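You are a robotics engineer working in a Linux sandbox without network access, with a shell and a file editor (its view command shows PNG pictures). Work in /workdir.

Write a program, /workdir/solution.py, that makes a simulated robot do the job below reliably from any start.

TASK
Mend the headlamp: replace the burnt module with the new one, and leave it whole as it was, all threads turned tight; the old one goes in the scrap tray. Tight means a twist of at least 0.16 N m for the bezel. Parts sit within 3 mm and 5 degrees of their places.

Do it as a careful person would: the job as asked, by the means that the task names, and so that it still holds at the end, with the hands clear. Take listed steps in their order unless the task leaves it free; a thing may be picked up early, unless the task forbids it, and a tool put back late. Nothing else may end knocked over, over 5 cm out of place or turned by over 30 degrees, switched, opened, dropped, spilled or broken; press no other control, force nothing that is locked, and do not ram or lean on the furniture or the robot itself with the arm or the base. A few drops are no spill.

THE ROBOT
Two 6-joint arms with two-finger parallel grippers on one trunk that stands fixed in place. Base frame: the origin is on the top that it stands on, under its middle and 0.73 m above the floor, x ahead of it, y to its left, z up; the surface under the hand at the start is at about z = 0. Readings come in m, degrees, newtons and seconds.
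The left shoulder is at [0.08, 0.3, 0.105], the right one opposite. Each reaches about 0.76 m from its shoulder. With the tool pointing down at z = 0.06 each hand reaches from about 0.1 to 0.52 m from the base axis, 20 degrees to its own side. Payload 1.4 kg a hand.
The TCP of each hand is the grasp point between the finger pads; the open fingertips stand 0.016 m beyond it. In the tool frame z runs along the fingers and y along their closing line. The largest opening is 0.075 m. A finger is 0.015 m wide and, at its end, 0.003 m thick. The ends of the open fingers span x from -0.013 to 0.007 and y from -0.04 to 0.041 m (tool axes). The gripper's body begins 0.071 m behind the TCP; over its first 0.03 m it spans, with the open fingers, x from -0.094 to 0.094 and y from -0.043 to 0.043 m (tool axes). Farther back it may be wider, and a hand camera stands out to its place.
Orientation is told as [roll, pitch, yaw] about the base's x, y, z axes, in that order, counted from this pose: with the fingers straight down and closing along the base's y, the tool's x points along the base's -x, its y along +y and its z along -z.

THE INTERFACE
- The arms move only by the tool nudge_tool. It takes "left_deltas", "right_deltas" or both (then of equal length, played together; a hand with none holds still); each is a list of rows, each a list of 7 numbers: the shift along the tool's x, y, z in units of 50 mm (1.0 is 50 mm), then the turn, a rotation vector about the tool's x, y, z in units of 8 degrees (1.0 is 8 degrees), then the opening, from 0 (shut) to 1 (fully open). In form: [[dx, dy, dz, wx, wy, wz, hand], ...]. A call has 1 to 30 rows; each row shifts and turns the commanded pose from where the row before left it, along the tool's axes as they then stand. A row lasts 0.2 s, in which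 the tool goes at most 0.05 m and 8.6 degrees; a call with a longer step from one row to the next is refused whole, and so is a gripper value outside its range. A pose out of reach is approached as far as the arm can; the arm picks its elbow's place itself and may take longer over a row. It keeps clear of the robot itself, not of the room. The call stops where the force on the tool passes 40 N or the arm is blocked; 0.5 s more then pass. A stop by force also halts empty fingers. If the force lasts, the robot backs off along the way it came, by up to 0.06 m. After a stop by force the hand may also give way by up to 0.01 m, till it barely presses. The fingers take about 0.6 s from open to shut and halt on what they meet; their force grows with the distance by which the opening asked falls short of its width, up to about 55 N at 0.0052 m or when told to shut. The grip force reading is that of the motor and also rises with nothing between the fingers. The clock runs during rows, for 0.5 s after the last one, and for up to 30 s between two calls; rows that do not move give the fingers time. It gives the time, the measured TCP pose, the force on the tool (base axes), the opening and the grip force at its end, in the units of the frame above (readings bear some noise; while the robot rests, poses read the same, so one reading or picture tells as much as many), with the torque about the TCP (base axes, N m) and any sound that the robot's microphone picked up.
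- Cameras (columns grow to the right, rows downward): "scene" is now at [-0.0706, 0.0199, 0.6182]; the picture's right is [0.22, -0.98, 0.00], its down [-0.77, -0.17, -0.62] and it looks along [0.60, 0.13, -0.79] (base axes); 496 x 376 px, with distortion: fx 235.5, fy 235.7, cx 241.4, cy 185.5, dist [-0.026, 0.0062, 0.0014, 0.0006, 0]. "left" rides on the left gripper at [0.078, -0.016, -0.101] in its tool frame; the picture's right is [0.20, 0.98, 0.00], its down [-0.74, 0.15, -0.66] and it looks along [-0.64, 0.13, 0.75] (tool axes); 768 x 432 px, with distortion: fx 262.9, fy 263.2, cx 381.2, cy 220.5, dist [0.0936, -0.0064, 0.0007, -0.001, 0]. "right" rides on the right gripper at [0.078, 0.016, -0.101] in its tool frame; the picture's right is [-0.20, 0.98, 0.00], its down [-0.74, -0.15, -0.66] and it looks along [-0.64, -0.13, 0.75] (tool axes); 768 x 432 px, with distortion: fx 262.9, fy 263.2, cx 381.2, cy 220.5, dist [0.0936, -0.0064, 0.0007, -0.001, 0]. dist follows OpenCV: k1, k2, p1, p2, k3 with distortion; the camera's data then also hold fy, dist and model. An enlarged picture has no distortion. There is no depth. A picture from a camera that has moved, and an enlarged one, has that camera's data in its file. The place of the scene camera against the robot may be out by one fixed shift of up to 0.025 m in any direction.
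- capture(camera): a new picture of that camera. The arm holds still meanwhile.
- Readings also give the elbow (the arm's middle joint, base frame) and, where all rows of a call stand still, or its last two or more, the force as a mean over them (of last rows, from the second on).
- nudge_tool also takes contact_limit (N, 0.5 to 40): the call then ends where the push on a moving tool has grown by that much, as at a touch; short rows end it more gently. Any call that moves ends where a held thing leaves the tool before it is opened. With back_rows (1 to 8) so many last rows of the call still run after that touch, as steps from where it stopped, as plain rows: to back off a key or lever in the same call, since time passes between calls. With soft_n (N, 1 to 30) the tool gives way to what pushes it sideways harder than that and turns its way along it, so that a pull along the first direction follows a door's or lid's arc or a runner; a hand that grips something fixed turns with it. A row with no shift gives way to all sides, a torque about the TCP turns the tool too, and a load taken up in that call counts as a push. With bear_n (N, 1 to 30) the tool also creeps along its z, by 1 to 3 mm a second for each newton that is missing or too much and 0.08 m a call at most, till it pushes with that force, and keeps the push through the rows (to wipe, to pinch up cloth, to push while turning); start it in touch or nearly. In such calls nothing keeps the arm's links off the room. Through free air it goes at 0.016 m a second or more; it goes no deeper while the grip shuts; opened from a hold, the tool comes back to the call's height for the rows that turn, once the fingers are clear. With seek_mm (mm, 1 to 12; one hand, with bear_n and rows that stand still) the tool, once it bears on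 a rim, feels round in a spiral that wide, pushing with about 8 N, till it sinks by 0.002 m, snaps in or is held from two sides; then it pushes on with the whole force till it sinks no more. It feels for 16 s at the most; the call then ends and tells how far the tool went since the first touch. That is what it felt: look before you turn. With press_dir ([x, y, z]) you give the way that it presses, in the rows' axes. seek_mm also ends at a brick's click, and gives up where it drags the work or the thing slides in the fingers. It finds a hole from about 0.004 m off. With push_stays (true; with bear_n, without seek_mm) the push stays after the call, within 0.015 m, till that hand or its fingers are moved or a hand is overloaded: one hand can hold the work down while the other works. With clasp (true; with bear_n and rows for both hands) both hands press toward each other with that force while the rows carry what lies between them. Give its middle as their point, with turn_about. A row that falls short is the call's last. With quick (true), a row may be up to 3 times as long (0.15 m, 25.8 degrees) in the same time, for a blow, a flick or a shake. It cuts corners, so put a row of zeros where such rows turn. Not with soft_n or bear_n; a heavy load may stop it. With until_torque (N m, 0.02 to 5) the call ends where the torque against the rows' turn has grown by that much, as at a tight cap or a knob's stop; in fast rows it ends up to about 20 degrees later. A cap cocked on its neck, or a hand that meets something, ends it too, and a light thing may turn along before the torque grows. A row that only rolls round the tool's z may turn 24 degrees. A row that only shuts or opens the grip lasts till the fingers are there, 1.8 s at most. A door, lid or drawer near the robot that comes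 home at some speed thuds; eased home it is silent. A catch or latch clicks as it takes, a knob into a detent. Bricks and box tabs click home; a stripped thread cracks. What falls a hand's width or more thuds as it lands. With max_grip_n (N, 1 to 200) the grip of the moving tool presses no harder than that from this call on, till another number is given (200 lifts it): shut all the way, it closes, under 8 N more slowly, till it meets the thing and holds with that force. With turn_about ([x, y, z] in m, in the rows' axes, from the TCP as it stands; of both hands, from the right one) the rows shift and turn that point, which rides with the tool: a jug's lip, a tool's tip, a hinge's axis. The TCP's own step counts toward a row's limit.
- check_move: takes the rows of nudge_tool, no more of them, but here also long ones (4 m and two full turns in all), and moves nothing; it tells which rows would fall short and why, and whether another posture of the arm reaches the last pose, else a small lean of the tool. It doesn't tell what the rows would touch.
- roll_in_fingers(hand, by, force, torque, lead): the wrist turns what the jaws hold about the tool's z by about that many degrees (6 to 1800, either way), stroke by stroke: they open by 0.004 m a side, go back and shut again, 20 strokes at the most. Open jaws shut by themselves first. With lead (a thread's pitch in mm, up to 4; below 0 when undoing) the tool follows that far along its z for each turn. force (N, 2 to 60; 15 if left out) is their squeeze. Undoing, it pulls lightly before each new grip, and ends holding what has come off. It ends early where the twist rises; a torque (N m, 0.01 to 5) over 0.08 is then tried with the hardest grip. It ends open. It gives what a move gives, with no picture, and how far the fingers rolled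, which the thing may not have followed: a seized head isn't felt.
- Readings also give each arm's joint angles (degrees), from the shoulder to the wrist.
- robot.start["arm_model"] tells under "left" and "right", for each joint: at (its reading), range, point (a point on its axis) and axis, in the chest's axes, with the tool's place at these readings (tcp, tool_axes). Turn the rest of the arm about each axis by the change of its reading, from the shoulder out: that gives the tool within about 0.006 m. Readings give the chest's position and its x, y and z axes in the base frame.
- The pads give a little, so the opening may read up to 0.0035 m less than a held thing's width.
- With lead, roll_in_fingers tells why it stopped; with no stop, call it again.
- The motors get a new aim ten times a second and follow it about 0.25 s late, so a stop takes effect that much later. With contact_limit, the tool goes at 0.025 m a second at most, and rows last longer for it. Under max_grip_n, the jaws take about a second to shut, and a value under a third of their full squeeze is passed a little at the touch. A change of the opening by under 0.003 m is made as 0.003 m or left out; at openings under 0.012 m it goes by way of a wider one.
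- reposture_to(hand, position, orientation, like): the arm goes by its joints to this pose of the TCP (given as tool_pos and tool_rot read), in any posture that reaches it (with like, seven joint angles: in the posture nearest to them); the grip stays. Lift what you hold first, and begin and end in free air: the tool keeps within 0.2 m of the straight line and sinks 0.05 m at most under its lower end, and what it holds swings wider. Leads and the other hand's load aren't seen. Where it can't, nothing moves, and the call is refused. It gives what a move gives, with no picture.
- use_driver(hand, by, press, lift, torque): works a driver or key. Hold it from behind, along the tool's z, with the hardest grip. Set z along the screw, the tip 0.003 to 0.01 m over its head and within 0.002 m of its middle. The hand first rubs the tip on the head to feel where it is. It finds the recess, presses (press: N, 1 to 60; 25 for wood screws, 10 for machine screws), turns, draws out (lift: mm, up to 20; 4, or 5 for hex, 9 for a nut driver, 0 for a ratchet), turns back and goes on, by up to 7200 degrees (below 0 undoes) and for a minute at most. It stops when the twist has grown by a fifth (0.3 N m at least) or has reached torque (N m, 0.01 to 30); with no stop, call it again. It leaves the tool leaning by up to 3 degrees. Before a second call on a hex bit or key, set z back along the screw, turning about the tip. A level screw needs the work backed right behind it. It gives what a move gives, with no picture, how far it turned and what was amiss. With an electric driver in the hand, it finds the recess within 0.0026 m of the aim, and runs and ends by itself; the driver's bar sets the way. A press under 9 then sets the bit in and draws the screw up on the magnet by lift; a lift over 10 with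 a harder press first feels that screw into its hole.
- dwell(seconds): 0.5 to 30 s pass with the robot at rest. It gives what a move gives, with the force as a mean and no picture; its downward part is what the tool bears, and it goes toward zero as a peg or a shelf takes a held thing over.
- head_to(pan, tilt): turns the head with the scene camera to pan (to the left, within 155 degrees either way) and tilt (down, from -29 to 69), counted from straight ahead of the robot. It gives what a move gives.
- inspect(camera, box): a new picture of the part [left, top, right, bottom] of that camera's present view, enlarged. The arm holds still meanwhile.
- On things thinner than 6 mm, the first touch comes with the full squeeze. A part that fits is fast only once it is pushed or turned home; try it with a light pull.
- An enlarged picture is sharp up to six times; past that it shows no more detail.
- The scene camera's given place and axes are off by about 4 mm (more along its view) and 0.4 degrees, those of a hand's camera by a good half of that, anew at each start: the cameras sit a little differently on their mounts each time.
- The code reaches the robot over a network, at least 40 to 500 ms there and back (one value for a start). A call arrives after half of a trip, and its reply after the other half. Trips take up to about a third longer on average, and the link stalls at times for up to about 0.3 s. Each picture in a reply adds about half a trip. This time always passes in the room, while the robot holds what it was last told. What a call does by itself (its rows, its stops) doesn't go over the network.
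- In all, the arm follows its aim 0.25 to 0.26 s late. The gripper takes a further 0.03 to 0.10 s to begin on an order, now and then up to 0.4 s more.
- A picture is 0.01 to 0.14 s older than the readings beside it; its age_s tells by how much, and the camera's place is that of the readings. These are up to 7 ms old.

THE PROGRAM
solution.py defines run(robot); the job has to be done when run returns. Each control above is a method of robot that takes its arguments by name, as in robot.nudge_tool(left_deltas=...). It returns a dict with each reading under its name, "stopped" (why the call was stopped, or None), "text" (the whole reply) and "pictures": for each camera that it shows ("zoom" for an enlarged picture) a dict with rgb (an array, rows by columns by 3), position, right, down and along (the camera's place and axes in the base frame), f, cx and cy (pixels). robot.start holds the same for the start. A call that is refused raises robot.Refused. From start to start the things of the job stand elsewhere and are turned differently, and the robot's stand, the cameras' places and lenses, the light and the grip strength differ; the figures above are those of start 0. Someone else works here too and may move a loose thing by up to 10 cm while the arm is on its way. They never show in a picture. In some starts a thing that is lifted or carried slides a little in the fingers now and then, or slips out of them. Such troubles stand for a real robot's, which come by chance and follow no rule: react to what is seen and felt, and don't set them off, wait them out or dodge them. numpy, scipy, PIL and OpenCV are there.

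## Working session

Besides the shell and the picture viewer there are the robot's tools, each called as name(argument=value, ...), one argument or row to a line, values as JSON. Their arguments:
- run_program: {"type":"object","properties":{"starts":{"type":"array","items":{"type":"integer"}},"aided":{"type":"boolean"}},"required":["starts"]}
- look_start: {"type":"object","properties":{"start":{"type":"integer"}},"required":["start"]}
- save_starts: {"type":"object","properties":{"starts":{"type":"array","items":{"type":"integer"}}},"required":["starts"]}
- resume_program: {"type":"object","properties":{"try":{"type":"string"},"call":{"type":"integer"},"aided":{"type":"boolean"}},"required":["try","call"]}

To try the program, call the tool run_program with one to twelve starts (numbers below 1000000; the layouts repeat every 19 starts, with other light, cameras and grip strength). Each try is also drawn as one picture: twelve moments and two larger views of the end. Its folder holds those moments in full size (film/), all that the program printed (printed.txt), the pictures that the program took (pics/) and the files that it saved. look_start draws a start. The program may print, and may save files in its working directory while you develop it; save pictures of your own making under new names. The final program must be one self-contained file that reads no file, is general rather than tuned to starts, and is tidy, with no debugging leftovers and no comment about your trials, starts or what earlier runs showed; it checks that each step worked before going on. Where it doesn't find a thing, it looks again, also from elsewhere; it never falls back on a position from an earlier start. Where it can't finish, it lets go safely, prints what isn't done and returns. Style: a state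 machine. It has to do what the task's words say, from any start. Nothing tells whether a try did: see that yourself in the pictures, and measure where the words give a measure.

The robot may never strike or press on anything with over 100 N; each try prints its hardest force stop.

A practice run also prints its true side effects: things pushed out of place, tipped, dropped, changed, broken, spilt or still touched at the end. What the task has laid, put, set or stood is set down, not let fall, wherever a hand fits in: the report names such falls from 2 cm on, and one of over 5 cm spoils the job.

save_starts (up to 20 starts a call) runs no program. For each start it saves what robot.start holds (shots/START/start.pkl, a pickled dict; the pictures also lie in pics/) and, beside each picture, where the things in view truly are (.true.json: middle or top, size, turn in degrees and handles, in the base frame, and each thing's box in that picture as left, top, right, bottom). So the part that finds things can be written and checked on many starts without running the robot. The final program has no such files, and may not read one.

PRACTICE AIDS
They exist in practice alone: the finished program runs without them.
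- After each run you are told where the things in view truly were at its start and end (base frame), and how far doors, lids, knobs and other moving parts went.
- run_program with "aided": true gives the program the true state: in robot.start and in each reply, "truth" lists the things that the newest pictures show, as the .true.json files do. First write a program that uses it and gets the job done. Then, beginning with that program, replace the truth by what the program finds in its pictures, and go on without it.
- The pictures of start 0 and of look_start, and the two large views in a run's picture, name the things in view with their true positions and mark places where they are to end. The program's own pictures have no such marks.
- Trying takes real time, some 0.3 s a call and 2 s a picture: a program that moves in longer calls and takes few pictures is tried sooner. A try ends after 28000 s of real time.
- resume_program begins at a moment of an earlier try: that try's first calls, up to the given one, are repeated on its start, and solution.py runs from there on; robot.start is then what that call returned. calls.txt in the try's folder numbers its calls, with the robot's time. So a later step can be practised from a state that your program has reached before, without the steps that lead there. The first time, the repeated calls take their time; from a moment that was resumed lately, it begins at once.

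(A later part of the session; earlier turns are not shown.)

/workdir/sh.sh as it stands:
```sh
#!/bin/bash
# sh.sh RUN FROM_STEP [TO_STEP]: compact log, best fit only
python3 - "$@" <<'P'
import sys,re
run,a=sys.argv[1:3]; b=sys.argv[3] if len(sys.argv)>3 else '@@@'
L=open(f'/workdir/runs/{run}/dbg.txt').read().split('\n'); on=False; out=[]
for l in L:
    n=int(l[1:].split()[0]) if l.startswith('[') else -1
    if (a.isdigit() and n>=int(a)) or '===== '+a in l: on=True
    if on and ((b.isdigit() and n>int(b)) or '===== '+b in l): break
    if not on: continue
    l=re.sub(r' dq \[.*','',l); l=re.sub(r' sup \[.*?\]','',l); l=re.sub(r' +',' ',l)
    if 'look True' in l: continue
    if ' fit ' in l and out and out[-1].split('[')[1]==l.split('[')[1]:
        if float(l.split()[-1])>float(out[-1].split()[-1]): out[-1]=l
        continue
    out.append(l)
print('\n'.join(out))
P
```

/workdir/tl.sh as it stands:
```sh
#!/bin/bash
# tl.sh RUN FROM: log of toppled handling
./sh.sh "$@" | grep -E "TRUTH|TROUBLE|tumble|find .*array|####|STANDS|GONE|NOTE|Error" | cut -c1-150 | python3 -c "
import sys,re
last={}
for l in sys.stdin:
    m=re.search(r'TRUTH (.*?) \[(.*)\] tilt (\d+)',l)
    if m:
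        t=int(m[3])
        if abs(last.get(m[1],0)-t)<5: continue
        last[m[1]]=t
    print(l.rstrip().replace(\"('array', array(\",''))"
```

run_program(
  starts=[253,254,255,256,257,258,259,260],
  aided=true,
)

```text
start 253: the program ran to its end; ended at 772 s after 552 calls; force stops 0; side effects: none; picture: runs/043_start253/film.png
truly, at the start (base frame, m): new module middle [0.434, -0.12, 0.023], turned -35.0 degrees; lens middle [0.32, -0.05, 0.08], turned -90.0 degrees; bezel middle [0.32, -0.05, 0.067], turned -90.0 degrees; scrap tray top [0.415, 0.135, 0.016], turned -90.0 degrees; scrap tray middle [0.415, 0.135, 0.022], turned -90.0 degrees; headlamp board middle [0.365, -0.05, 0.012], turned -90.0 degrees; headlamp body middle [0.319, -0.05, 0.031], turned -90.0 degrees; headlamp leaflet middle [0.633, -0.05, 0.133], turned -90.0 degrees
truly, at the end (base frame, m): reflector middle [0.319, -0.05, 0.067], turned -92.0 degrees; lens middle [0.319, -0.05, 0.08], turned -121.0 degrees; bezel middle [0.32, -0.05, 0.067], turned 30.0 degrees; burnt module middle [0.416, 0.135, 0.027], turned -119.0 degrees; scrap tray top [0.415, 0.135, 0.016], turned -90.0 degrees; scrap tray middle [0.415, 0.135, 0.022], turned -90.0 degrees; headlamp body middle [0.319, -0.05, 0.031], turned -91.0 degrees; headlamp board middle [0.365, -0.05, 0.012], turned -90.0 degrees
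Trying to take off the reflector and lens: dropped.
Trying to put the burnt module in the scrap tray: dropped.
Trying to put in the new module: the right arm stopped (stopped in row 5 (right hand): the held thing left the tool; the commanded pose is now the measured one).
Trying to put in the new module: dropped.
The headlamp is mended and the burnt module is in the scrap tray.

start 254: the program ran to its end; ended at 1486 s after 658 calls; force stops 0; side effects: none; picture: runs/043_start254/film.png
truly, at the start (base frame, m): new module middle [0.428, -0.112, 0.023], turned 96.0 degrees; lens middle [0.32, 0.0, 0.08], turned -90.0 degrees; bezel middle [0.32, 0.0, 0.067], turned -90.0 degrees; scrap tray top [0.415, 0.185, 0.016], turned -90.0 degrees; scrap tray middle [0.415, 0.185, 0.022], turned -90.0 degrees; headlamp board middle [0.365, 0.0, 0.012], turned -90.0 degrees; headlamp body middle [0.319, 0.0, 0.031], turned -90.0 degrees; headlamp leaflet middle [0.633, 0.0, 0.133], turned -90.0 degrees
truly, at the end (base frame, m): new module middle [0.428, -0.112, 0.023], turned 96.0 degrees; reflector middle [0.242, 0.198, 0.024], turned -145.0 degrees; lens middle [0.242, 0.199, 0.037], turned -131.0 degrees; bezel middle [0.241, -0.082, 0.036], turned 29.0 degrees; burnt module middle [0.32, 0.0, 0.057], turned -85.0 degrees; scrap tray top [0.415, 0.185, 0.016], turned -90.0 degrees; scrap tray middle [0.415, 0.185, 0.022], turned -90.0 degrees; headlamp body middle [0.319, 0.0, 0.031], turned -91.0 degrees; headlamp board middle [0.365, 0.0, 0.012], turned -90.0 degrees
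Trying to take off the reflector and lens: dropped.
Trying to put the lens back on the reflector: the lens does not go onto its seat.
Trying to put the lens back on the reflector: the reflector does not stand as it seemed to.
Trying to stand up what has toppled: the reflector has toppled.
Trying to put the burnt module in the scrap tray: dropped.
Trying to put the burnt module in the scrap tray: the burnt module has toppled.
Trying to stand up what has toppled: the burnt module has toppled.
Trying to stand up what has toppled: the burnt module has toppled.
Trying to stand up what has toppled: the burnt module has toppled.
Trying to stand up what has toppled: the fingers did not close on the burnt module.
Trying to stand up what has toppled: the burnt module has toppled.
Trying to stand up what has toppled: the fingers did not close on the burnt module.
Trying to stand up what has toppled: the burnt module has toppled.
Trying to stand up what has toppled: the fingers did not close on the burnt module.
Not done: stand up what has toppled; put the burnt module in the scrap tray; put in the new module; put back the reflector and lens; put back the bezel; screw the bezel tight; draw the hands clear.

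start 255: the program ran to its end; ended at 1458 s after 806 calls; force stops 0; side effects: lamp burnt was dropped, not set down; picture: runs/043_start255/film.png
truly, at the start (base frame, m): new module middle [0.386, -0.207, 0.023], turned 70.0 degrees; lens middle [0.32, 0.0, 0.08], turned -90.0 degrees; bezel middle [0.32, 0.0, 0.067], turned -90.0 degrees; scrap tray top [0.441, -0.015, 0.016], turned -73.0 degrees; scrap tray middle [0.441, -0.015, 0.022], turned -73.0 degrees; headlamp board middle [0.365, 0.0, 0.012], turned -90.0 degrees; headlamp body middle [0.319, 0.0, 0.031], turned -90.0 degrees; headlamp leaflet middle [0.633, 0.0, 0.133], turned -90.0 degrees
truly, at the end (base frame, m): lens middle [0.319, 0.0, 0.08], turned -29.0 degrees; bezel middle [0.32, 0.0, 0.067], turned 20.0 degrees; burnt module middle [0.375, -0.027, 0.023], turned -96.0 degrees; scrap tray top [0.441, -0.015, 0.016], turned -73.0 degrees; headlamp body middle [0.319, 0.0, 0.031], turned -91.0 degrees; headlamp board middle [0.365, 0.0, 0.012], turned -90.0 degrees; scrap tray middle [0.441, -0.015, 0.022], turned -73.0 degrees
truly, parts that move: light switch rocker turns from -7 (shut) to 7 (open) degrees: 7 at the start, 7 to 7 on the way, 7 at the end
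Trying to take off the reflector and lens: dropped.
Trying to put the lens back on the reflector: the reflector has toppled.
Trying to put the lens back on the reflector: the reflector does not stand as it seemed to.
Trying to stand up what has toppled: the reflector does not lie where it seemed to.
Trying to put the lens back on the reflector: the reflector does not stand as it seemed to.
Trying to put the lens back on the reflector: the reflector has toppled.
Trying to put the burnt module in the scrap tray: dropped.
Trying to put in the new module: dropped.
The headlamp is mended and the burnt module is in the scrap tray.

start 256: the program ran to its end; ended at 939 s after 644 calls; force stops 0; side effects: none; picture: runs/043_start256/film.png
truly, at the start (base frame, m): new module middle [0.363, -0.085, 0.023], turned -82.0 degrees; lens middle [0.27, -0.1, 0.08], turned -90.0 degrees; bezel middle [0.27, -0.1, 0.067], turned -90.0 degrees; scrap tray top [0.365, 0.085, 0.016], turned -90.0 degrees; scrap tray middle [0.365, 0.085, 0.022], turned -90.0 degrees; headlamp board middle [0.315, -0.1, 0.012], turned -90.0 degrees; headlamp body middle [0.269, -0.1, 0.031], turned -90.0 degrees; headlamp leaflet middle [0.583, -0.1, 0.133], turned -90.0 degrees
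truly, at the end (base frame, m): new module middle [0.269, -0.1, 0.054], turned -107.0 degrees; reflector middle [0.269, -0.1, 0.067], turned -91.0 degrees; lens middle [0.268, -0.1, 0.08], turned -90.0 degrees; bezel middle [0.27, -0.1, 0.067], turned 27.0 degrees; burnt module middle [0.369, 0.087, 0.027], turned -144.0 degrees; scrap tray top [0.365, 0.085, 0.016], turned -90.0 degrees; headlamp body middle [0.269, -0.1, 0.031], turned -91.0 degrees; headlamp board middle [0.315, -0.1, 0.012], turned -90.0 degrees; scrap tray middle [0.365, 0.085, 0.022], turned -90.0 degrees; headlamp leaflet middle [0.583, -0.1, 0.133], turned -90.0 degrees
Trying to take off the reflector and lens: dropped.
Trying to put the burnt module in the scrap tray: dropped.
Trying to put the burnt module in the scrap tray: the burnt module has toppled.
Trying to put in the new module: dropped.
Trying to put in the new module: the new module has toppled.
Trying to stand up what has toppled: the new module has toppled.
The headlamp is mended and the burnt module is in the scrap tray.

start 257: the program ran to its end; ended at 726 s after 553 calls; force stops 0; side effects: none; picture: runs/043_start257/film.png
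truly, at the start (base frame, m): new module middle [0.42, -0.013, 0.023], turned 131.0 degrees; lens middle [0.32, 0.05, 0.08], turned -90.0 degrees; bezel middle [0.32, 0.05, 0.067], turned -90.0 degrees; scrap tray top [0.415, 0.235, 0.016], turned -90.0 degrees; scrap tray middle [0.415, 0.235, 0.022], turned -90.0 degrees; headlamp board middle [0.365, 0.05, 0.012], turned -90.0 degrees; headlamp body middle [0.319, 0.05, 0.031], turned -90.0 degrees; headlamp leaflet middle [0.633, 0.05, 0.133], turned -90.0 degrees
truly, at the end (base frame, m): lens middle [0.319, 0.051, 0.08], turned -149.0 degrees; bezel middle [0.32, 0.05, 0.067], turned 29.0 degrees; burnt module middle [0.415, 0.235, 0.027], turned -55.0 degrees; scrap tray top [0.415, 0.235, 0.016], turned -90.0 degrees; scrap tray middle [0.415, 0.235, 0.022], turned -90.0 degrees; headlamp body middle [0.319, 0.05, 0.031], turned -91.0 degrees; headlamp board middle [0.365, 0.05, 0.012], turned -90.0 degrees
Trying to take off the reflector and lens: dropped.
Trying to put the burnt module in the scrap tray: dropped.
Trying to put in the new module: dropped.
Trying to put back the reflector and lens: the reflector and lens does not come up.
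The headlamp is mended and the burnt module is in the scrap tray.

start 258: the program ran to its end; ended at 1413 s after 742 calls; force stops 0; side effects: none; picture: runs/043_start258/film.png
truly, at the start (base frame, m): new module middle [0.455, -0.046, 0.023], turned 101.0 degrees; lens middle [0.32, 0.0, 0.08], turned -90.0 degrees; bezel middle [0.32, 0.0, 0.067], turned -90.0 degrees; scrap tray top [0.415, 0.185, 0.016], turned -90.0 degrees; scrap tray middle [0.415, 0.185, 0.022], turned -90.0 degrees; headlamp board middle [0.365, 0.0, 0.012], turned -90.0 degrees; headlamp body middle [0.319, 0.0, 0.031], turned -90.0 degrees; headlamp leaflet middle [0.633, 0.0, 0.133], turned -90.0 degrees
truly, at the end (base frame, m): lens middle [0.32, 0.0, 0.086], turned -10.0 degrees; bezel middle [0.32, 0.0, 0.067], turned 26.0 degrees; burnt module middle [0.417, 0.185, 0.027], turned 179.0 degrees; scrap tray top [0.416, 0.185, 0.016], turned -89.0 degrees; scrap tray middle [0.416, 0.185, 0.022], turned -89.0 degrees; headlamp body middle [0.319, 0.0, 0.031], turned -91.0 degrees; headlamp board middle [0.365, 0.0, 0.012], turned -90.0 degrees
Trying to take off the reflector and lens: the reflector and lens has shifted in the fingers.
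Trying to free the hands: dropped.
Trying to put the burnt module in the scrap tray: dropped.
Trying to put the burnt module in the scrap tray: the burnt module does not come up.
Trying to put in the new module: dropped.
Trying to put back the reflector and lens: the reflector and lens does not stand as it seemed to.
Trying to stand up what has toppled: the reflector and lens has toppled.
Trying to stand up what has toppled: the lens has come off the reflector.
Trying to put the lens back on the reflector: the reflector has toppled.
Trying to put the lens back on the reflector: the lens does not stand as it seemed to.
The headlamp is mended and the burnt module is in the scrap tray.

start 259: the program ran to its end; ended at 960 s after 632 calls; force stops 0; side effects: none; picture: runs/043_start259/film.png
truly, at the start (base frame, m): new module middle [0.392, -0.011, 0.023], turned 138.0 degrees; lens middle [0.32, 0.0, 0.08], turned -90.0 degrees; bezel middle [0.32, 0.0, 0.067], turned -90.0 degrees; scrap tray top [0.415, 0.185, 0.016], turned -90.0 degrees; scrap tray middle [0.415, 0.185, 0.022], turned -90.0 degrees; headlamp board middle [0.365, 0.0, 0.012], turned -90.0 degrees; headlamp body middle [0.319, 0.0, 0.031], turned -90.0 degrees; headlamp leaflet middle [0.633, 0.0, 0.133], turned -90.0 degrees
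truly, at the end (base frame, m): new module middle [0.319, 0.0, 0.054], turned 159.0 degrees; lens middle [0.319, -0.001, 0.08], turned -82.0 degrees; bezel middle [0.32, 0.0, 0.067], turned 20.0 degrees; burnt module middle [0.416, 0.183, 0.027], turned -39.0 degrees; scrap tray top [0.415, 0.185, 0.016], turned -90.0 degrees; scrap tray middle [0.415, 0.185, 0.022], turned -90.0 degrees; headlamp body middle [0.319, 0.0, 0.031], turned -91.0 degrees; headlamp board middle [0.365, 0.0, 0.012], turned -90.0 degrees
Trying to take off the reflector and lens: dropped.
Trying to put the burnt module in the scrap tray: dropped.
Trying to put in the new module: the right arm stopped (stopped in row 7 (right hand): the held thing left the tool; the commanded pose is now the measured one).
Trying to put in the new module: dropped.
Trying to put back the reflector and lens: the reflector and lens has toppled.
Trying to stand up what has toppled: the reflector and lens has toppled.
Trying to stand up what has toppled: the reflector and lens has toppled.
The headlamp is mended and the burnt module is in the scrap tray.

start 260: the program ran to its end; ended at 1056 s after 539 calls; force stops 0; side effects: none; picture: runs/043_start260/film.png
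truly, at the start (base frame, m): new module middle [0.391, -0.026, 0.023], turned -45.0 degrees; lens middle [0.27, 0.1, 0.08], turned -90.0 degrees; bezel middle [0.27, 0.1, 0.067], turned -90.0 degrees; scrap tray top [0.365, 0.285, 0.016], turned -90.0 degrees; scrap tray middle [0.365, 0.285, 0.022], turned -90.0 degrees; headlamp board middle [0.315, 0.1, 0.012], turned -90.0 degrees; headlamp body middle [0.269, 0.1, 0.031], turned -90.0 degrees; headlamp leaflet middle [0.583, 0.1, 0.133], turned -90.0 degrees
truly, at the end (base frame, m): new module middle [0.413, 0.03, 0.023], turned -47.0 degrees; reflector middle [0.232, 0.202, 0.024], turned -103.0 degrees; lens middle [0.2, 0.129, 0.02], turned -108.0 degrees; bezel middle [0.217, 0.073, 0.036], turned 7.0 degrees; burnt module middle [0.296, 0.16, 0.054], turned -92.0 degrees; scrap tray top [0.398, 0.342, 0.016], turned -92.0 degrees; scrap tray middle [0.398, 0.342, 0.022], turned -92.0 degrees; headlamp body middle [0.295, 0.16, 0.031], turned -92.0 degrees; headlamp board middle [0.342, 0.159, 0.012], turned -92.0 degrees; headlamp leaflet middle [0.596, 0.105, 0.133], turned -92.0 degrees
truly, parts that move: light switch rocker turns from -7 (shut) to 7 (open) degrees: 7 at the start, 7 to 7 on the way, 7 at the end
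Trying to take off the reflector and lens: dropped.
Trying to put the lens back on the reflector: the reflector has toppled.
Trying to put the lens back on the reflector: the lens is not between the fingers.
Trying to put the lens back on the reflector: the lens does not sit right.
Trying to put the lens back on the reflector: the reflector has toppled.
Trying to stand up what has toppled: the reflector has toppled.
Trying to stand up what has toppled: the fingers did not close on the reflector.
Trying to stand up what has toppled: the fingers did not close on the reflector.
Trying to stand up what has toppled: the reflector has toppled.
Trying to stand up what has toppled: the fingers did not close on the reflector.
Trying to stand up what has toppled: the fingers did not close on the reflector.
Trying to stand up what has toppled: the fingers did not close on the reflector.
Trying to stand up what has toppled: the reflector has toppled.
Trying to stand up what has toppled: the fingers did not close on the reflector.
Not done: stand up what has toppled; put the lens back on the reflector; put the burnt module in the scrap tray; put in the new module; put back the reflector and lens; put back the bezel; screw the bezel tight; draw the hands clear.
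```

```bash
cd /workdir && ./tl.sh 043_start260 120 | cut -c1-140 | head -70; grep "TRUTH headlamp body" runs/043_start260/dbg.txt | cut -c1-90 | tail -12
```

```text
[161 243s] #### DROP reflector row 2 of 5
[162 245s] TRUTH reflector [201.0 135.0 10.0] tilt 90 yaw -104.0
[163 249s] !!!! TROUBLE dropped
[185 289s] find toppled reflector [198.5, 135.5, 12.0]))
[185 289s] !!!! TROUBLE the reflector has toppled
[193 301s] tumble locate reflector [200.3 135.5 29.4] [ 96.6 -25.7 1.7] share 0.70
[193 301s] PLAN reflector left tumble [-38.2 33.0 -33.0] top [-96.6 25.7 -1.7] at [200.3 135.5 29.4]
[202 333s] NOTE None ["left hand out of reach, approached as far as the arm can: row 6 (row 6: the arm would meet the robot's body; short by
[203 336s] TRUTH reflector [195.0 149.0 65.0] tilt 32 yaw -126.0
[203 336s] NOTE None ['left hand out of reach, approached as far as the arm can: row 11 (row 11: joint 4 at its end (1 is at the shoulder); 
[206 341s] TRUTH reflector [204.0 140.0 12.0] tilt 0 yaw -101.0
[207 343s] NOTE None ['left hand out of reach, approached as far as the arm can: row 6 (row 6: joint 4 at its end (1 is at the shoulder); sh
[212 350s] NOTE None ["left hand out of reach, approached as far as the arm can: row 12 (row 12: the arm would meet the robot's body; short 
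[215 353s] find reflector 215 [204.5, 142.5, 12.0]))
[216 355s] NOTE None ["left hand out of reach, approached as far as the arm can: row 3 (row 3: the arm would meet the robot's body; short by
[221 358s] NOTE None ["left hand out of reach, approached as far as the arm can: row 1 (row 1: the arm would meet the robot's body; short by
[223 359s] NOTE None ["left hand out of reach, approached as far as the arm can: row 1 (row 1: the arm would meet the robot's body; short by
[224 359s] find reflector 224 [203.5, 142.5, 12.0]))
[225 361s] NOTE None ["left hand out of reach, approached as far as the arm can: row 1 (row 1: the arm would meet the robot's body; short by
[243 388s] find lens 243 [345.5, 180.5, 12.0]))
[258 409s] !!!! TROUBLE the lens is not between the fingers
[259 413s] TRUTH burnt module [305.0 160.0 46.0] tilt 18 yaw -91.0
[259 413s] TRUTH headlamp body [296.0 161.0 11.0] tilt 18 yaw -94.0
[271 428s] find lens 271 [403.5, 296.5, 12.0]))
[316 478s] !!!! TROUBLE the lens does not sit right
[321 481s] find reflector 321 [485.5, 262.5, 12.0]))
[326 490s] find reflector 326 [ 174.5, -146.5, 0.0]))
[348 538s] find toppled reflector [431.5, 88.5, 12.0]))
[348 538s] !!!! TROUBLE the reflector has toppled
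[356 551s] tumble locate reflector [442.6 90.1 23.1] [-4.9 4.6 99.8] share 0.25
[374 608s] find toppled reflector [343.5, 226.5, 12.0]))
[374 608s] !!!! TROUBLE the reflector has toppled
[382 621s] tumble locate reflector [328.5 216.3 47.7] [-21.7 24.1 94.6] share 0.57
[382 621s] PLAN reflector right tumble [110.5 -33.0 33.0] top [ 21.7 -24.1 -94.6] at [328.5 216.3 47.7]
[391 661s] !!!! TROUBLE the fingers did not close on the reflector
[402 681s] tumble locate reflector [329.4 215.2 45.6] [-21.6 26.7 93.9] share 0.54
[402 681s] PLAN reflector right tumble [113.4 -33.0 33.0] top [ 21.6 -26.7 -93.9] at [329.4 215.2 45.6]
[411 722s] !!!! TROUBLE the fingers did not close on the reflector
[422 742s] tumble locate reflector [328.3 216.7 45.5] [ 9.9 1.8 99.5] share 0.50
[440 799s] find toppled reflector [345.5, 228.5, 12.0]))
[440 799s] !!!! TROUBLE the reflector has toppled
[448 812s] tumble locate reflector [328.3 217.0 44.8] [10.1 -1.6 99.5] share 0.56
[448 812s] PLAN reflector left tumble [-100 -33 33] top [-10.1 1.6 -99.5] at [328.3 217.0 44.8]
[452 838s] TRUTH burnt module [305.0 160.0 45.0] tilt 13 yaw -91.0
[452 838s] TRUTH headlamp body [298.0 160.0 12.0] tilt 13 yaw -92.0
[456 844s] !!!! TROUBLE the fingers did not close on the reflector
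[466 857s] tumble locate reflector [328.6 217.4 46.7] [-15.6 -30.1 94.1] share 0.55
[466 857s] PLAN reflector left tumble [ 84.3 33.0 -33.0] top [ 15.6 30.1 -94.1] at [328.6 217.4 46.7]
[474 885s] !!!! TROUBLE the fingers did not close on the reflector
[476 892s] TRUTH burnt module [297.0 160.0 43.0] tilt 0 yaw -92.0
[476 892s] TRUTH headlamp body [296.0 160.0 12.0] tilt 0 yaw -92.0
[483 901s] tumble locate reflector [322.4 218.2 41.7] [ 12.3 -29.5 94.7] share 0.53
[483 901s] PLAN reflector left tumble [ 33.7 33.0 -33.0] top [-12.3 29.5 -94.7] at [322.4 218.2 41.7]
[491 930s] !!!! TROUBLE the fingers did not close on the reflector
[500 944s] tumble locate reflector [322.3 218.2 38.8] [-59.4 1.1 80.4] share 0.46
[518 1002s] find toppled reflector [339.5, 232.5, 12.0]))
[518 1002s] !!!! TROUBLE the reflector has toppled
[526 1014s] tumble locate reflector [323.1 217.1 33.9] [-22.9 2.8 97.3] share 0.53
[526 1014s] PLAN reflector left tumble [-27.0 0.0 33.0] top [ 22.9 -2.8 -97.3] at [323.1 217.1 33.9]
[534 1049s] !!!! TROUBLE the fingers did not close on the reflector
[389 656s]       TRUTH headlamp body [298.0 161.0  12.0] tilt 17 yaw -92.0
[390 660s]       TRUTH headlamp body [298.0 161.0  12.0] tilt 14 yaw -92.0
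[391 661s]       TRUTH headlamp body [298.0 160.0  12.0] tilt 14 yaw -93.0
[407 713s]       TRUTH headlamp body [298.0 161.0  12.0] tilt 14 yaw -92.0
[411 722s]       TRUTH headlamp body [298.0 160.0  12.0] tilt 14 yaw -93.0
[452 838s]       TRUTH headlamp body [298.0 160.0  12.0] tilt 13 yaw -92.0
[454 841s]       TRUTH headlamp body [299.0 160.0  12.0] tilt 13 yaw -92.0
[472 882s]       TRUTH headlamp body [298.0 160.0  12.0] tilt 9 yaw -92.0
[473 884s]       TRUTH headlamp body [298.0 160.0  12.0] tilt 12 yaw -92.0
[475 886s]       TRUTH headlamp body [298.0 160.0  12.0] tilt 11 yaw -92.0
[476 892s]       TRUTH headlamp body [296.0 160.0  12.0] tilt 0 yaw -92.0
[533 1048s]       TRUTH headlamp body [295.0 160.0  12.0] tilt 0 yaw -92.0
```

```bash
cd /workdir && ls && wc -l src/*.py && cat build.py && cat sh.sh tl.sh && cat stub.py
```

```text
__pycache__
an1.py
bfit.py
build.py
bundle.py
col.py
dev.py
ds.py
ds6.pkl
ed.py
exp.py
fing.py
fing2.py
fing3.py
fing4.py
fingers.pkl
free.pkl
green.py
inj.py
inj2.py
kin.py
lamp.py
lamp_033.py
looks.pkl
lst.py
mont.py
pics
rep.py
replay1.py
runs
scene.pkl
sh.sh
shots
shw.py
solution.py
src
src_v1
src_v2
src_v3
start0
stub.py
t_arm.py
t_b.py
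t_b2.py
t_bn.py
t_bz.py
t_cal.py
t_chg.py
t_chg2.py
t_col.py
t_col2.py
t_drop.py
t_face.py
t_free.py
t_free2.py
t_free3.py
t_ft.py
t_lean.py
t_nf.py
t_nm.py
t_om.py
t_op.py
t_op2.py
t_part.py
t_pipe.py
t_plan.py
t_reach.py
t_rep.py
t_rep2.py
t_rim.py
t_sh.py
t_share.py
t_slide.py
t_slide2.py
t_slip.py
t_snap.py
t_st.py
t_top.py
t_top2.py
t_top3.py
t_var.py
tl.sh
vf.py
x2.py
xlib.py
   45 src/00_head.py
  117 src/10_geometry.py
  174 src/20_view.py
  110 src/30_calib.py
  254 src/40_parts.py
  196 src/50_arm.py
  692 src/60_job.py
 1588 total
import glob
open('/workdir/lamp.py','w').write(''.join(open(f).read() for f in sorted(glob.glob('/workdir/src/*.py'))).rstrip()+'\n')
#!/bin/bash
# sh.sh RUN FROM_STEP [TO_STEP]: compact log, best fit only
python3 - "$@" <<'P'
import sys,re
run,a=sys.argv[1:3]; b=sys.argv[3] if len(sys.argv)>3 else '@@@'
L=open(f'/workdir/runs/{run}/dbg.txt').read().split('\n'); on=False; out=[]
for l in L:
    n=int(l[1:].split()[0]) if l.startswith('[') else -1
    if (a.isdigit() and n>=int(a)) or '===== '+a in l: on=True
    if on and ((b.isdigit() and n>int(b)) or '===== '+b in l): break
    if not on: continue
    l=re.sub(r' dq \[.*','',l); l=re.sub(r' sup \[.*?\]','',l); l=re.sub(r' +',' ',l)
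    if 'look True' in l: continue
    if ' fit ' in l and out and out[-1].split('[')[1]==l.split('[')[1]:
        if float(l.split()[-1])>float(out[-1].split()[-1]): out[-1]=l
        continue
    out.append(l)
print('\n'.join(out))
P
#!/bin/bash
# tl.sh RUN FROM: log of toppled handling
./sh.sh "$@" | grep -E "TRUTH|TROUBLE|tumble|find .*array|####|STANDS|GONE|NOTE|Error" | cut -c1-150 | python3 -c "
import sys,re
last={}
for l in sys.stdin:
    m=re.search(r'TRUTH (.*?) \[(.*)\] tilt (\d+)',l)
    if m:
        t=int(m[3])
        if abs(last.get(m[1],0)-t)<5: continue
        last[m[1]]=t
    print(l.rstrip().replace(\"('array', array(\",''))"
import sys
sys.path.insert(0,'/workdir')
import dev
from exp import SCRIPTS
def run(robot):
    t=robot.start['clock']
    dev.run(robot,*(SCRIPTS[min(SCRIPTS,key=lambda k:abs(k-t))] if t>1 else ()))
```

```bash
cd /workdir && cp -r src src_v4 && cat src/00_head.py src/10_geometry.py src/20_view.py src/30_calib.py
```

```text
"""Mends a headlamp: the burnt module comes out and goes in the scrap tray, the new one goes in.

The bezel is unscrewed and stood aside, then the reflector with its lens; the modules are changed; all goes back
in the reverse order and the bezel is screwed up to its stop. A state machine (Job) takes these steps, checks each
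by sight or by the grip, and after a mishap frees the hands and goes on from what it then sees.

All places are in a world frame at the middle of the green board, on the bench's top. The board's rim shows each
camera where it truly is, and the round parts are measured by drawing their outlines onto the edges in a picture.
Lengths are in metres unless said otherwise.
"""
import itertools
from collections import Counter, namedtuple
from contextlib import suppress
from enum import Enum, auto
from functools import cached_property

import cv2
import numpy as np
from scipy.optimize import lsq_linear
from scipy.spatial.transform import Rotation

EDGE_FLOOR = 0.035
BOARD_HALF = np.array([0.1605, 0.2405])
BOARD_TOP = 0.012
BODY_TOP = 0.043
NECK_TOP = 0.05
NECK_BORE = 0.0136
STRAP_TOP = 0.03
TRAY_FLOOR = 0.016
TRAY_RIM = 0.032
TRAY_SIDES = np.array([0.07, 0.09])
TONE_DOUBT = np.array([0.3, 0.12, 0.15])
ANY, BRIGHTER, DARKER, REDDER = np.array([[0, 0, 0], [1, 0, 0], [-1, 0, 0], [0, 1, 0]])
OPEN_WIDTH = 0.075
PADS = np.array([0.002, 0.0, 0.012])

# Outlines of the right hand's fingers as its camera sees them, in tool axes with the jaws shut:
# inner root, inner knee, both corners of the tip, outer knee, shoulder. The left hand is the mirror image.
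FINGERS = 1e-3 * np.array([
    [[-28.59, 1.65, -22.35], [-0.98, 3.23, 7.0], [5.53, 1.23, 11.63],
     [8.13, -0.83, 12.81], [7.78, -5.96, -14.21], [5.63, -22.85, -47.76]],
    [[-42.54, 0.95, -37.97], [-5.23, -1.75, 0.31], [6.96, -1.06, 10.66],
     [7.78, 1.64, 12.92], [8.34, 6.42, -15.46], [8.45, 23.71, -57.22]]])


# ---------------------------------------------------------------- geometry

UP = np.array([0.0, 0.0, 1.0])
FINGERS_DOWN = np.diag([-1.0, 1.0, -1.0])
STRAIGHTEST_ELBOW = np.radians(30)


def turn(vector):
    """Rotation matrix of a rotation vector."""
    return cv2.Rodrigues(np.asarray(vector, float))[0]


def turn_vector(matrix):
    return Rotation.from_matrix(matrix).as_rotvec()


def frame(axes=np.eye(3), origin=(0, 0, 0)):
    result = np.eye(4)
    result[:3, :3], result[:3, 3] = axes, origin
    return result


def nudge_frame(six):
    """Frame for three small turns and three shifts."""
    return frame(turn(six[:3]), six[3:6])


def apply(pose, points):
    return np.asarray(points) @ pose[:3, :3].T + pose[:3, 3]


def unit(vectors):
    vectors = np.asarray(vectors, float)
    return vectors / (np.linalg.norm(vectors, axis=-1, keepdims=True) + 1e-12)


def square_up(axes):
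    left, _, right = np.linalg.svd(axes)
    return left @ right


def distance(a, b):
    """Distance in plan view."""
    return float(np.hypot(a[0] - b[0], a[1] - b[1]))


def at_height(point, z):
    return np.array([point[0], point[1], z])


class Chain:
    """Kinematics of one arm in the base frame; angles in radians."""

    def __init__(self, start, side):
        model = start["arm_model"][side]
        self.joints = joints = [i for i, axis in enumerate(model["axis"]) if np.any(axis)]
        chest = frame(square_up(np.transpose(start["chest axes"])), start["chest position"])
        self.home = np.radians(model["at"])[joints]
        self.limits = np.radians(model["range"])[joints]
        self.limits[2, 0] = STRAIGHTEST_ELBOW
        self.points = apply(chest, np.array(model["point"])[joints])
        self.axes = unit(np.array(model["axis"])[joints]) @ chest[:3, :3].T
        self.tool = chest @ frame(square_up(np.transpose(model["tool_axes"])), model["tcp"])

    def walk(self, angles):
        pose, points, axes = np.eye(4), [], []
        for point, axis, angle in zip(self.points, self.axes, angles - self.home):
            points.append(apply(pose, point))
            axes.append(pose[:3, :3] @ axis)
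            spin = turn(axis * angle)
            pose = pose @ frame(spin, point - spin @ point)
        return pose @ self.tool, np.array(points), np.array(axes)

    def forward(self, angles):
        return self.walk(angles)[0]

    def inverse(self, goal, angles, low=-np.inf, high=np.inf):
        """Joint angles near the given ones that reach the goal; at the bounds the tool leans to get near it."""
        angles = np.clip(angles, low, high)
        for _ in range(25):
            pose, points, axes = self.walk(angles)
            miss = np.r_[goal[:3, 3] - pose[:3, 3], 0.05 * turn_vector(goal[:3, :3] @ pose[:3, :3].T)]
            slope = np.vstack([np.cross(axes, pose[:3, 3] - points).T, 0.05 * axes.T])
            room = np.clip([low - angles, high - angles], -0.3, 0.3)
            step = lsq_linear(slope, miss, room, method="bvls").x
            angles = angles + step
            if np.abs(step).max() < 1e-4:
                break
        return angles


def robust_fit(misses, start, mean, information, scale, rounds=3):
    """Gauss-Newton fit of pixel misses with a Gaussian prior; misses far over scale count little.

    Returns the parameters, their information matrix and the misses left.
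    """
    values = np.array(start, float)
    for _ in range(rounds):
        miss = misses(values)
        slope = np.stack([(misses(values + 1e-6 * e) - miss) / 1e-6 for e in np.eye(len(values))], 1)
        weight = 1 / (2 * scale * (1 + (miss / scale) ** 2)) ** 2
        total = information + (slope.T * weight) @ slope
        values -= np.linalg.solve(total, slope.T @ (weight * miss) + information @ (values - mean))
    return values, total, misses(values)


def grid(*ranges):
    """All points of a grid, given (half width, step) for each axis."""
    axes = [np.arange(-half, half + step / 2, step) for half, step in ranges]
    return np.stack(np.meshgrid(*axes), -1).reshape(-1, len(ranges))


def spread(*sigmas):
    """Information matrix of independent errors."""
    return np.diag(1 / np.hstack(sigmas).astype(float) ** 2)


# ---------------------------------------------------------------- pictures

class View:
    """A picture with its lens and its pose (camera to world)."""

    def __init__(self, picture):
        self.rgb = np.asarray(picture["rgb"], np.float32)
        self.height, self.width = self.rgb.shape[:2]
        self.focal = np.array([picture["f"], picture.get("fy", picture["f"])])
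        self.centre = np.array([picture["cx"], picture["cy"]])
        self.lens = np.array(picture.get("dist", np.zeros(5)), float)
        axes = np.stack([picture["right"], picture["down"], picture["along"]], 1)
        self.told = frame(square_up(axes), picture["position"])
        self.pose = self.told
        self.hidden = np.zeros((self.height, self.width), np.uint8)

    def local(self, points, pose=None):
        pose = self.pose if pose is None else pose
        return (np.asarray(points) - pose[:3, 3]) @ pose[:3, :3]

    def project(self, points, pose=None):
        local = self.local(points, pose)
        flat = np.clip(local[..., :2] / np.maximum(local[..., 2:], 1e-3), -2.5, 2.5)
        x, y = flat[..., 0], flat[..., 1]
        k1, k2, p1, p2, k3 = self.lens
        r2 = np.minimum(x * x + y * y, 6.0)
        gain = 1 + r2 * (k1 + r2 * (k2 + r2 * k3))
        bent = np.stack([x * gain + 2 * p1 * x * y + p2 * (r2 + 2 * x * x),
                         y * gain + 2 * p2 * x * y + p1 * (r2 + 2 * y * y)], -1)
        return bent * self.focal + self.centre

    def rays(self, pixels):
        """Directions of pixels in the camera's own axes."""
        flat = (np.reshape(pixels, (-1, 1, 2)) - self.centre) / self.focal
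        flat = cv2.undistortPointsIter(flat, np.eye(3), self.lens, None, None, (cv2.TERM_CRITERIA_COUNT, 20, 0))
        return np.c_[flat[:, 0], np.ones(len(flat))]

    def on_plane(self, rays, z, pose=None):
        pose = self.pose if pose is None else pose
        rays = rays @ pose[:3, :3].T
        return pose[:3, 3] + rays * (z - pose[2, 3]) / np.minimum(rays[:, 2:], -1e-3)

    def pixels_per_metre(self, point):
        return self.focal[0] / max(self.local(point)[2], 0.02)

    def shows(self, pixels, margin=3):
        """Which pixels lie in the picture and are not known to be covered."""
        x, y = np.moveaxis(np.round(pixels).astype(int), -1, 0)
        inside = (x >= margin) & (x < self.width - margin) & (y >= margin) & (y < self.height - margin)
        return inside & (self.hidden[np.clip(y, 0, self.height - 1), np.clip(x, 0, self.width - 1)] == 0)

    def hide(self, points, margin):
        """Marks the convex outline of the points, grown by a margin in metres, as covered."""
        hull = cv2.convexHull(np.round(self.project(points)).astype(np.int32))
        grow = int(np.ceil(2 * margin * self.pixels_per_metre(np.mean(points, 0))))
        cv2.fillConvexPoly(self.hidden, hull, 1)
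        cv2.polylines(self.hidden, [hull], True, 1, max(1, grow))

    def box_round(self, points):
        """A box of the picture's own proportions round the points, for an enlarged picture."""
        pixels, size = self.project(points), np.array([self.width, self.height])
        half = size / 2 * np.clip(np.max((np.ptp(pixels, axis=0) + 12) / size), 1 / 6, 1)
        middle = np.clip((pixels.min(0) + pixels.max(0)) / 2, half, size - half)
        return np.r_[middle - half, middle + half].round().astype(int).tolist()

    @staticmethod
    def sample(image, pixels):
        flat = np.asarray(pixels, np.float32).reshape(-1, pixels.shape[-2], 2)
        parts = [cv2.remap(image, flat[i:i + 30000], None, cv2.INTER_LINEAR, borderMode=cv2.BORDER_REPLICATE)
                 for i in range(0, len(flat), 30000)]
        return np.concatenate(parts).reshape(*pixels.shape[:-1], -1)

    @cached_property
    def tones(self):
        """Log brightness, redness and yellowness: edges in them outlast shadows."""
        red, green, blue = np.log(cv2.GaussianBlur(self.rgb, (0, 0), 0.8) + 20).transpose(2, 0, 1)
        return np.dstack([(red + 2 * green + blue) / 4, 1.5 * (red - green), green - blue])

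    @cached_property
    def slopes(self):
        blurred = cv2.GaussianBlur(self.tones, (0, 0), 1.0)
        return [cv2.Sobel(blurred, cv2.CV_32F, dx, 1 - dx, scale=0.5) for dx in (1, 0)]

    def novelty(self, before, points, size):
        """How much each point shows a patch of about that size with edges that an earlier picture lacked."""
        now, then = np.dstack(self.slopes), np.dstack(before.slopes)
        new = np.linalg.norm([now, now - then], axis=-1).min(0)
        new = np.float32(np.clip(new / EDGE_FLOOR / 2 - 1, 0, 1) * (1 - self.hidden))
        sigma = size * self.pixels_per_metre(points.mean(0))
        patches = cv2.GaussianBlur(new, (0, 0), 0.7 * sigma) - cv2.GaussianBlur(new, (0, 0), 2 * sigma)
        return self.sample(patches, self.project(points[:, None])).ravel()

    @cached_property
    def board(self):
        """Mask of the green board."""
        green = cv2.GaussianBlur(self.tones[..., 2] - self.tones[..., 1], (0, 0), 1.5)
        mask = (green > np.percentile(green, 98) - 0.09).astype(np.uint8)
        _, labels, stats, _ = cv2.connectedComponentsWithStats(cv2.morphologyEx(mask, cv2.MORPH_OPEN, np.ones((3, 3))))
        large = stats[:, cv2.CC_STAT_AREA] > 0.002 * mask.size
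        large[0] = False
        return large[labels]

    @cached_property
    def board_tones(self):
        return np.median(self.tones[self.board] if self.board.any() else self.tones.reshape(-1, 3), 0)

    @cached_property
    def rim(self):
        """Rays through the board's rim, and rays one pixel farther out."""
        mask = self.board.astype(np.uint8)
        contours = cv2.findContours(mask, cv2.RETR_EXTERNAL, cv2.CHAIN_APPROX_NONE)[0]
        if not contours:
            return np.zeros((2, 0, 3))
        pixels = np.vstack([contour[::3, 0] for contour in contours]).astype(float)
        flat = (self.rays(pixels)[:, :2] * self.focal).astype(np.float32)
        hull = cv2.convexHull(flat)
        outermost = np.array([cv2.pointPolygonTest(hull, point, True) < 3.5 for point in flat.tolist()])
        pixels = pixels[outermost & self.shows(pixels, 6)]
        if len(pixels) < 10:
            return np.zeros((2, 0, 3))
        soft = cv2.GaussianBlur(mask.astype(np.float32), (0, 0), 3)
        slope = np.dstack([cv2.Sobel(soft, cv2.CV_32F, dx, 1 - dx) for dx in (1, 0)])
        normals = -unit(self.sample(slope, pixels))
        green = cv2.GaussianBlur(self.rgb @ np.float32([-0.015, 0.025, -0.01]), (0, 0), 0.8)
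        pixels, clear = self.edges(pixels, normals, 3, DARKER, green)
        return np.array([self.rays(pixels), self.rays(pixels + normals)])[:, clear]

    def rim_misses(self, pose):
        """How many pixels each rim point lies outside the board as seen from the pose."""
        here, beyond = (np.max(np.abs(self.on_plane(rays, BOARD_TOP, pose)[:, :2]) - BOARD_HALF, 1)
                        for rays in self.rim)
        return here / np.maximum(np.abs(beyond - here), 0.7 * (pose[2, 3] - BOARD_TOP) / self.focal[0])

    def normals(self, points, ways, pose=None):
        """Pixels of outline points and the picture's normals there, from (tangent, outward) pairs in space."""
        pixels = self.project(points, pose)
        along = unit(self.project(points + 1e-4 * ways[..., 0, :], pose) - pixels)
        normals = along[..., ::-1] * [1, -1]
        side = np.sum((self.project(points + 1e-4 * ways[..., 1, :], pose) - pixels) * normals, -1, keepdims=True)
        return pixels, np.where(side < 0, -normals, normals)

    def support(self, pixels, normals, outside):
        """How well candidate outlines (candidates x points x 2) lie on edges, from 0 to 1."""
        dx, dy = (self.sample(slope, pixels) for slope in self.slopes)
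        across = dx * normals[..., :1] + dy * normals[..., 1:]
        along = dx * normals[..., 1:] - dy * normals[..., :1]
        strength = np.maximum(np.linalg.norm(across, axis=-1) - np.linalg.norm(along, axis=-1), 0)
        shown = self.shows(pixels)
        merit = shown * (np.sum(across * outside, -1) >= 0) * strength / (strength + 2 * EDGE_FLOOR)
        return merit.sum(-1) / np.maximum(shown.sum(-1), 0.5 * shown.shape[-1])

    def edges(self, pixels, normals, reach, outside, image=None):
        """Finds the edge across each normal; outside tells how the tones change across it.

        Returns the edge pixels and which of them are clear.
        """
        image = self.tones if image is None else image
        steps = np.arange(-reach - 1.5, reach + 1.6, 0.5)
        lines = pixels[:, None] + normals[:, None] * steps[:, None]
        beside = normals[:, None, ::-1] * [1, -1]
        profile = sum(self.sample(image, lines + k * beside) for k in (-1.5, 0, 1.5)) / 3
        change = profile[:, 4:] - profile[:, :-4]
        strength = np.linalg.norm(change, axis=2)
        steps = steps[3:-3]
        before, here, after = strength[:, :-2], strength[:, 1:-1], strength[:, 2:]
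        peak = (here >= before) & (here > after) & (np.sum(change[:, 1:-1] * outside[..., None, :], 2) >= 0)
        merit = peak * np.sqrt(here) * np.exp(-0.5 * (steps / (0.7 * reach)) ** 2)
        rows, best = np.arange(len(pixels)), merit.argmax(1)
        a, b, c = before[rows, best], here[rows, best], after[rows, best]
        offset = steps[best] + 0.25 * np.clip((a - c) / (a - 2 * b + c - 1e-9), -1, 1)
        clear = peak[rows, best] & (b > EDGE_FLOOR) & self.shows(pixels)
        return pixels + normals * offset[:, None], clear


# ---------------------------------------------------------------- where the cameras and hands truly are

def settle_on_rim(view, pose_of, mean, information):
    """Fits the parameters behind a camera's pose to the board's rim; None if the rim does not bear it out."""
    if view.rim.shape[1] < 25:
        return None
    values = mean
    for scale in (40, 15, 5, 1.5, 0.5):
        values, total, miss = robust_fit(lambda x: view.rim_misses(pose_of(x)), values, mean,
                                         information * 0.5 / scale, scale)
    if np.mean(np.abs(miss) < 1) < 0.5 or (values - mean) @ information @ (values - mean) > 60:
        return None
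    return values, total


def find_board(view):
    """Places the scene camera in the world, whose frame is the board's; returns the base's pose or None."""
    if view.rim.shape[1] < 25:
        return None
    rim = view.on_plane(view.rim[0], BOARD_TOP, view.told)[:, :2]
    middle, sides, angle = cv2.minAreaRect(rim.astype(np.float32))
    if np.abs(np.sort(sides) / BOARD_HALF / 2 - 1).max() > 0.2:
        return None
    yaw = np.radians((angle + (90 if sides[0] > sides[1] else 0) + 90) % 180 - 90)
    base = np.linalg.inv(frame(turn(yaw * UP), at_height(middle, 0)))
    fit = settle_on_rim(view, lambda x: base @ view.told @ nudge_frame(x), np.zeros(6), spread([0.02] * 3, [0.02] * 3))
    if fit is None:
        return None
    view.pose = base @ view.told @ nudge_frame(fit[0])
    return base


def finger_corners(side, width):
    corners = FINGERS + np.array([[[0, -width / 2, 0]], [[0, width / 2, 0]]])
    return corners * [1, 1 if side == "right" else -1, 1]


def find_mount(view, side, nominal):
    """The hand camera's pose in tool axes, from the outline of the open fingers; None if they are unclear."""
    points, ways = [], []
    for corners in finger_corners(side, OPEN_WIDTH):
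        away = np.array([0, np.sign(corners[0, 1]), 0])
        for a, b, count, outward in zip(corners, corners[1:], (10, 3, 1, 6, 12), (-away, -away, [1, 0, 1], away, away)):
            points += [a + (b - a) * (0.08 + 0.84 * (i + 0.5) / count) for i in range(count)]
            ways += [[unit(b - a), outward]] * count
    points, ways = np.array(points), np.array(ways)
    shifts = grid((0.005, 0.001), (0.005, 0.001), (0.009, 0.001))
    pixels = view.project(points - (shifts @ nominal[:3, :3].T)[:, None], nominal)
    support = view.support(pixels, view.normals(points, ways, nominal)[1], BRIGHTER)
    values = np.r_[0, 0, 0, shifts[support.argmax()]]
    for reach in (3, 2):
        pixels, normals = view.normals(points, ways, nominal @ nudge_frame(values))
        found, clear = view.edges(pixels, normals, reach, BRIGHTER)
        values, _, miss = robust_fit(
            lambda x: np.sum((view.project(points, nominal @ nudge_frame(x)) - found) * normals, 1)[clear],
            values, np.zeros(6), spread([0.003] * 3, 0.0015, 0.0015, 0.003), reach / 5)
    return nominal @ nudge_frame(values) if np.sum(np.abs(miss) < 0.6) > 0.6 * len(points) else None


class Calibration:
    """Maps an arm's read joint angles to its tool's true pose, learning from each sight of the board.

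    Parameters: lasting joint offsets, the joints' play at the moment, and the base's pose.
    """

    PLAY = np.radians([0.17, 0.08, 0.08, 0.08, 0.08, 0.1])
    DRIFT = np.radians(0.04)

    def __init__(self, chain, base):
        self.chain, self.base = chain, base
        self.values, self.last_angles = np.zeros(18), chain.home
        self.covariance = np.linalg.inv(spread(np.radians([2, 2, 2, 3, 3, 3]), self.PLAY,
                                               0.002, 0.002, 0.015, 0.02, 0.02, 0.002))

    def tool(self, angles, values=None):
        values = self.values if values is None else values
        return self.base @ nudge_frame(values[12:]) @ self.chain.forward(angles + values[:6] + values[6:12])

    def bounds(self):
        """Lowest and highest read angles at which both the reading and the joint itself keep off the stops."""
        low, high = self.chain.limits.T
        return low + 0.015 - np.minimum(self.values[:6], 0), high - 0.015 - np.maximum(self.values[:6], 0)

    def angles(self, goal, seed):
        """Read joint angles that put the tool at the goal, or as near as it gets."""
        offsets = self.values[:6] + self.values[6:12]
        goal = np.linalg.inv(self.base @ nudge_frame(self.values[12:])) @ goal
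        return self.chain.inverse(goal, seed + offsets, *(self.bounds() + offsets)) - offsets

    def learn(self, view, angles, mount):
        mean, covariance = self.values.copy(), self.covariance.copy()
        mean[6:12] = covariance[6:12] = covariance[:, 6:12] = 0
        drift = self.DRIFT + 0.004 * np.linalg.norm((angles - self.last_angles)[:5])
        covariance += np.diag(np.r_[[drift] * 6, self.PLAY, np.zeros(6)] ** 2)
        fit = settle_on_rim(view, lambda x: self.tool(angles, x) @ mount, mean, np.linalg.inv(covariance))
        if fit is not None:
            self.values, self.covariance, self.last_angles = fit[0], np.linalg.inv(fit[1]), angles
        return fit is not None

    def learn_height(self, angles, point, z, doubt):
        """Takes in that a point, given in tool axes, truly lies at the height z."""
        def height(values):
            return apply(self.tool(angles, values), point)[2]

        slope = np.array([(height(self.values + 1e-6 * e) - height(self.values)) / 1e-6 for e in np.eye(18)])
        gain = self.covariance @ slope / (slope @ self.covariance @ slope + doubt ** 2)
        self.values = self.values + gain * (z - height(self.values))
        self.covariance = self.covariance - np.outer(gain, slope @ self.covariance)
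```

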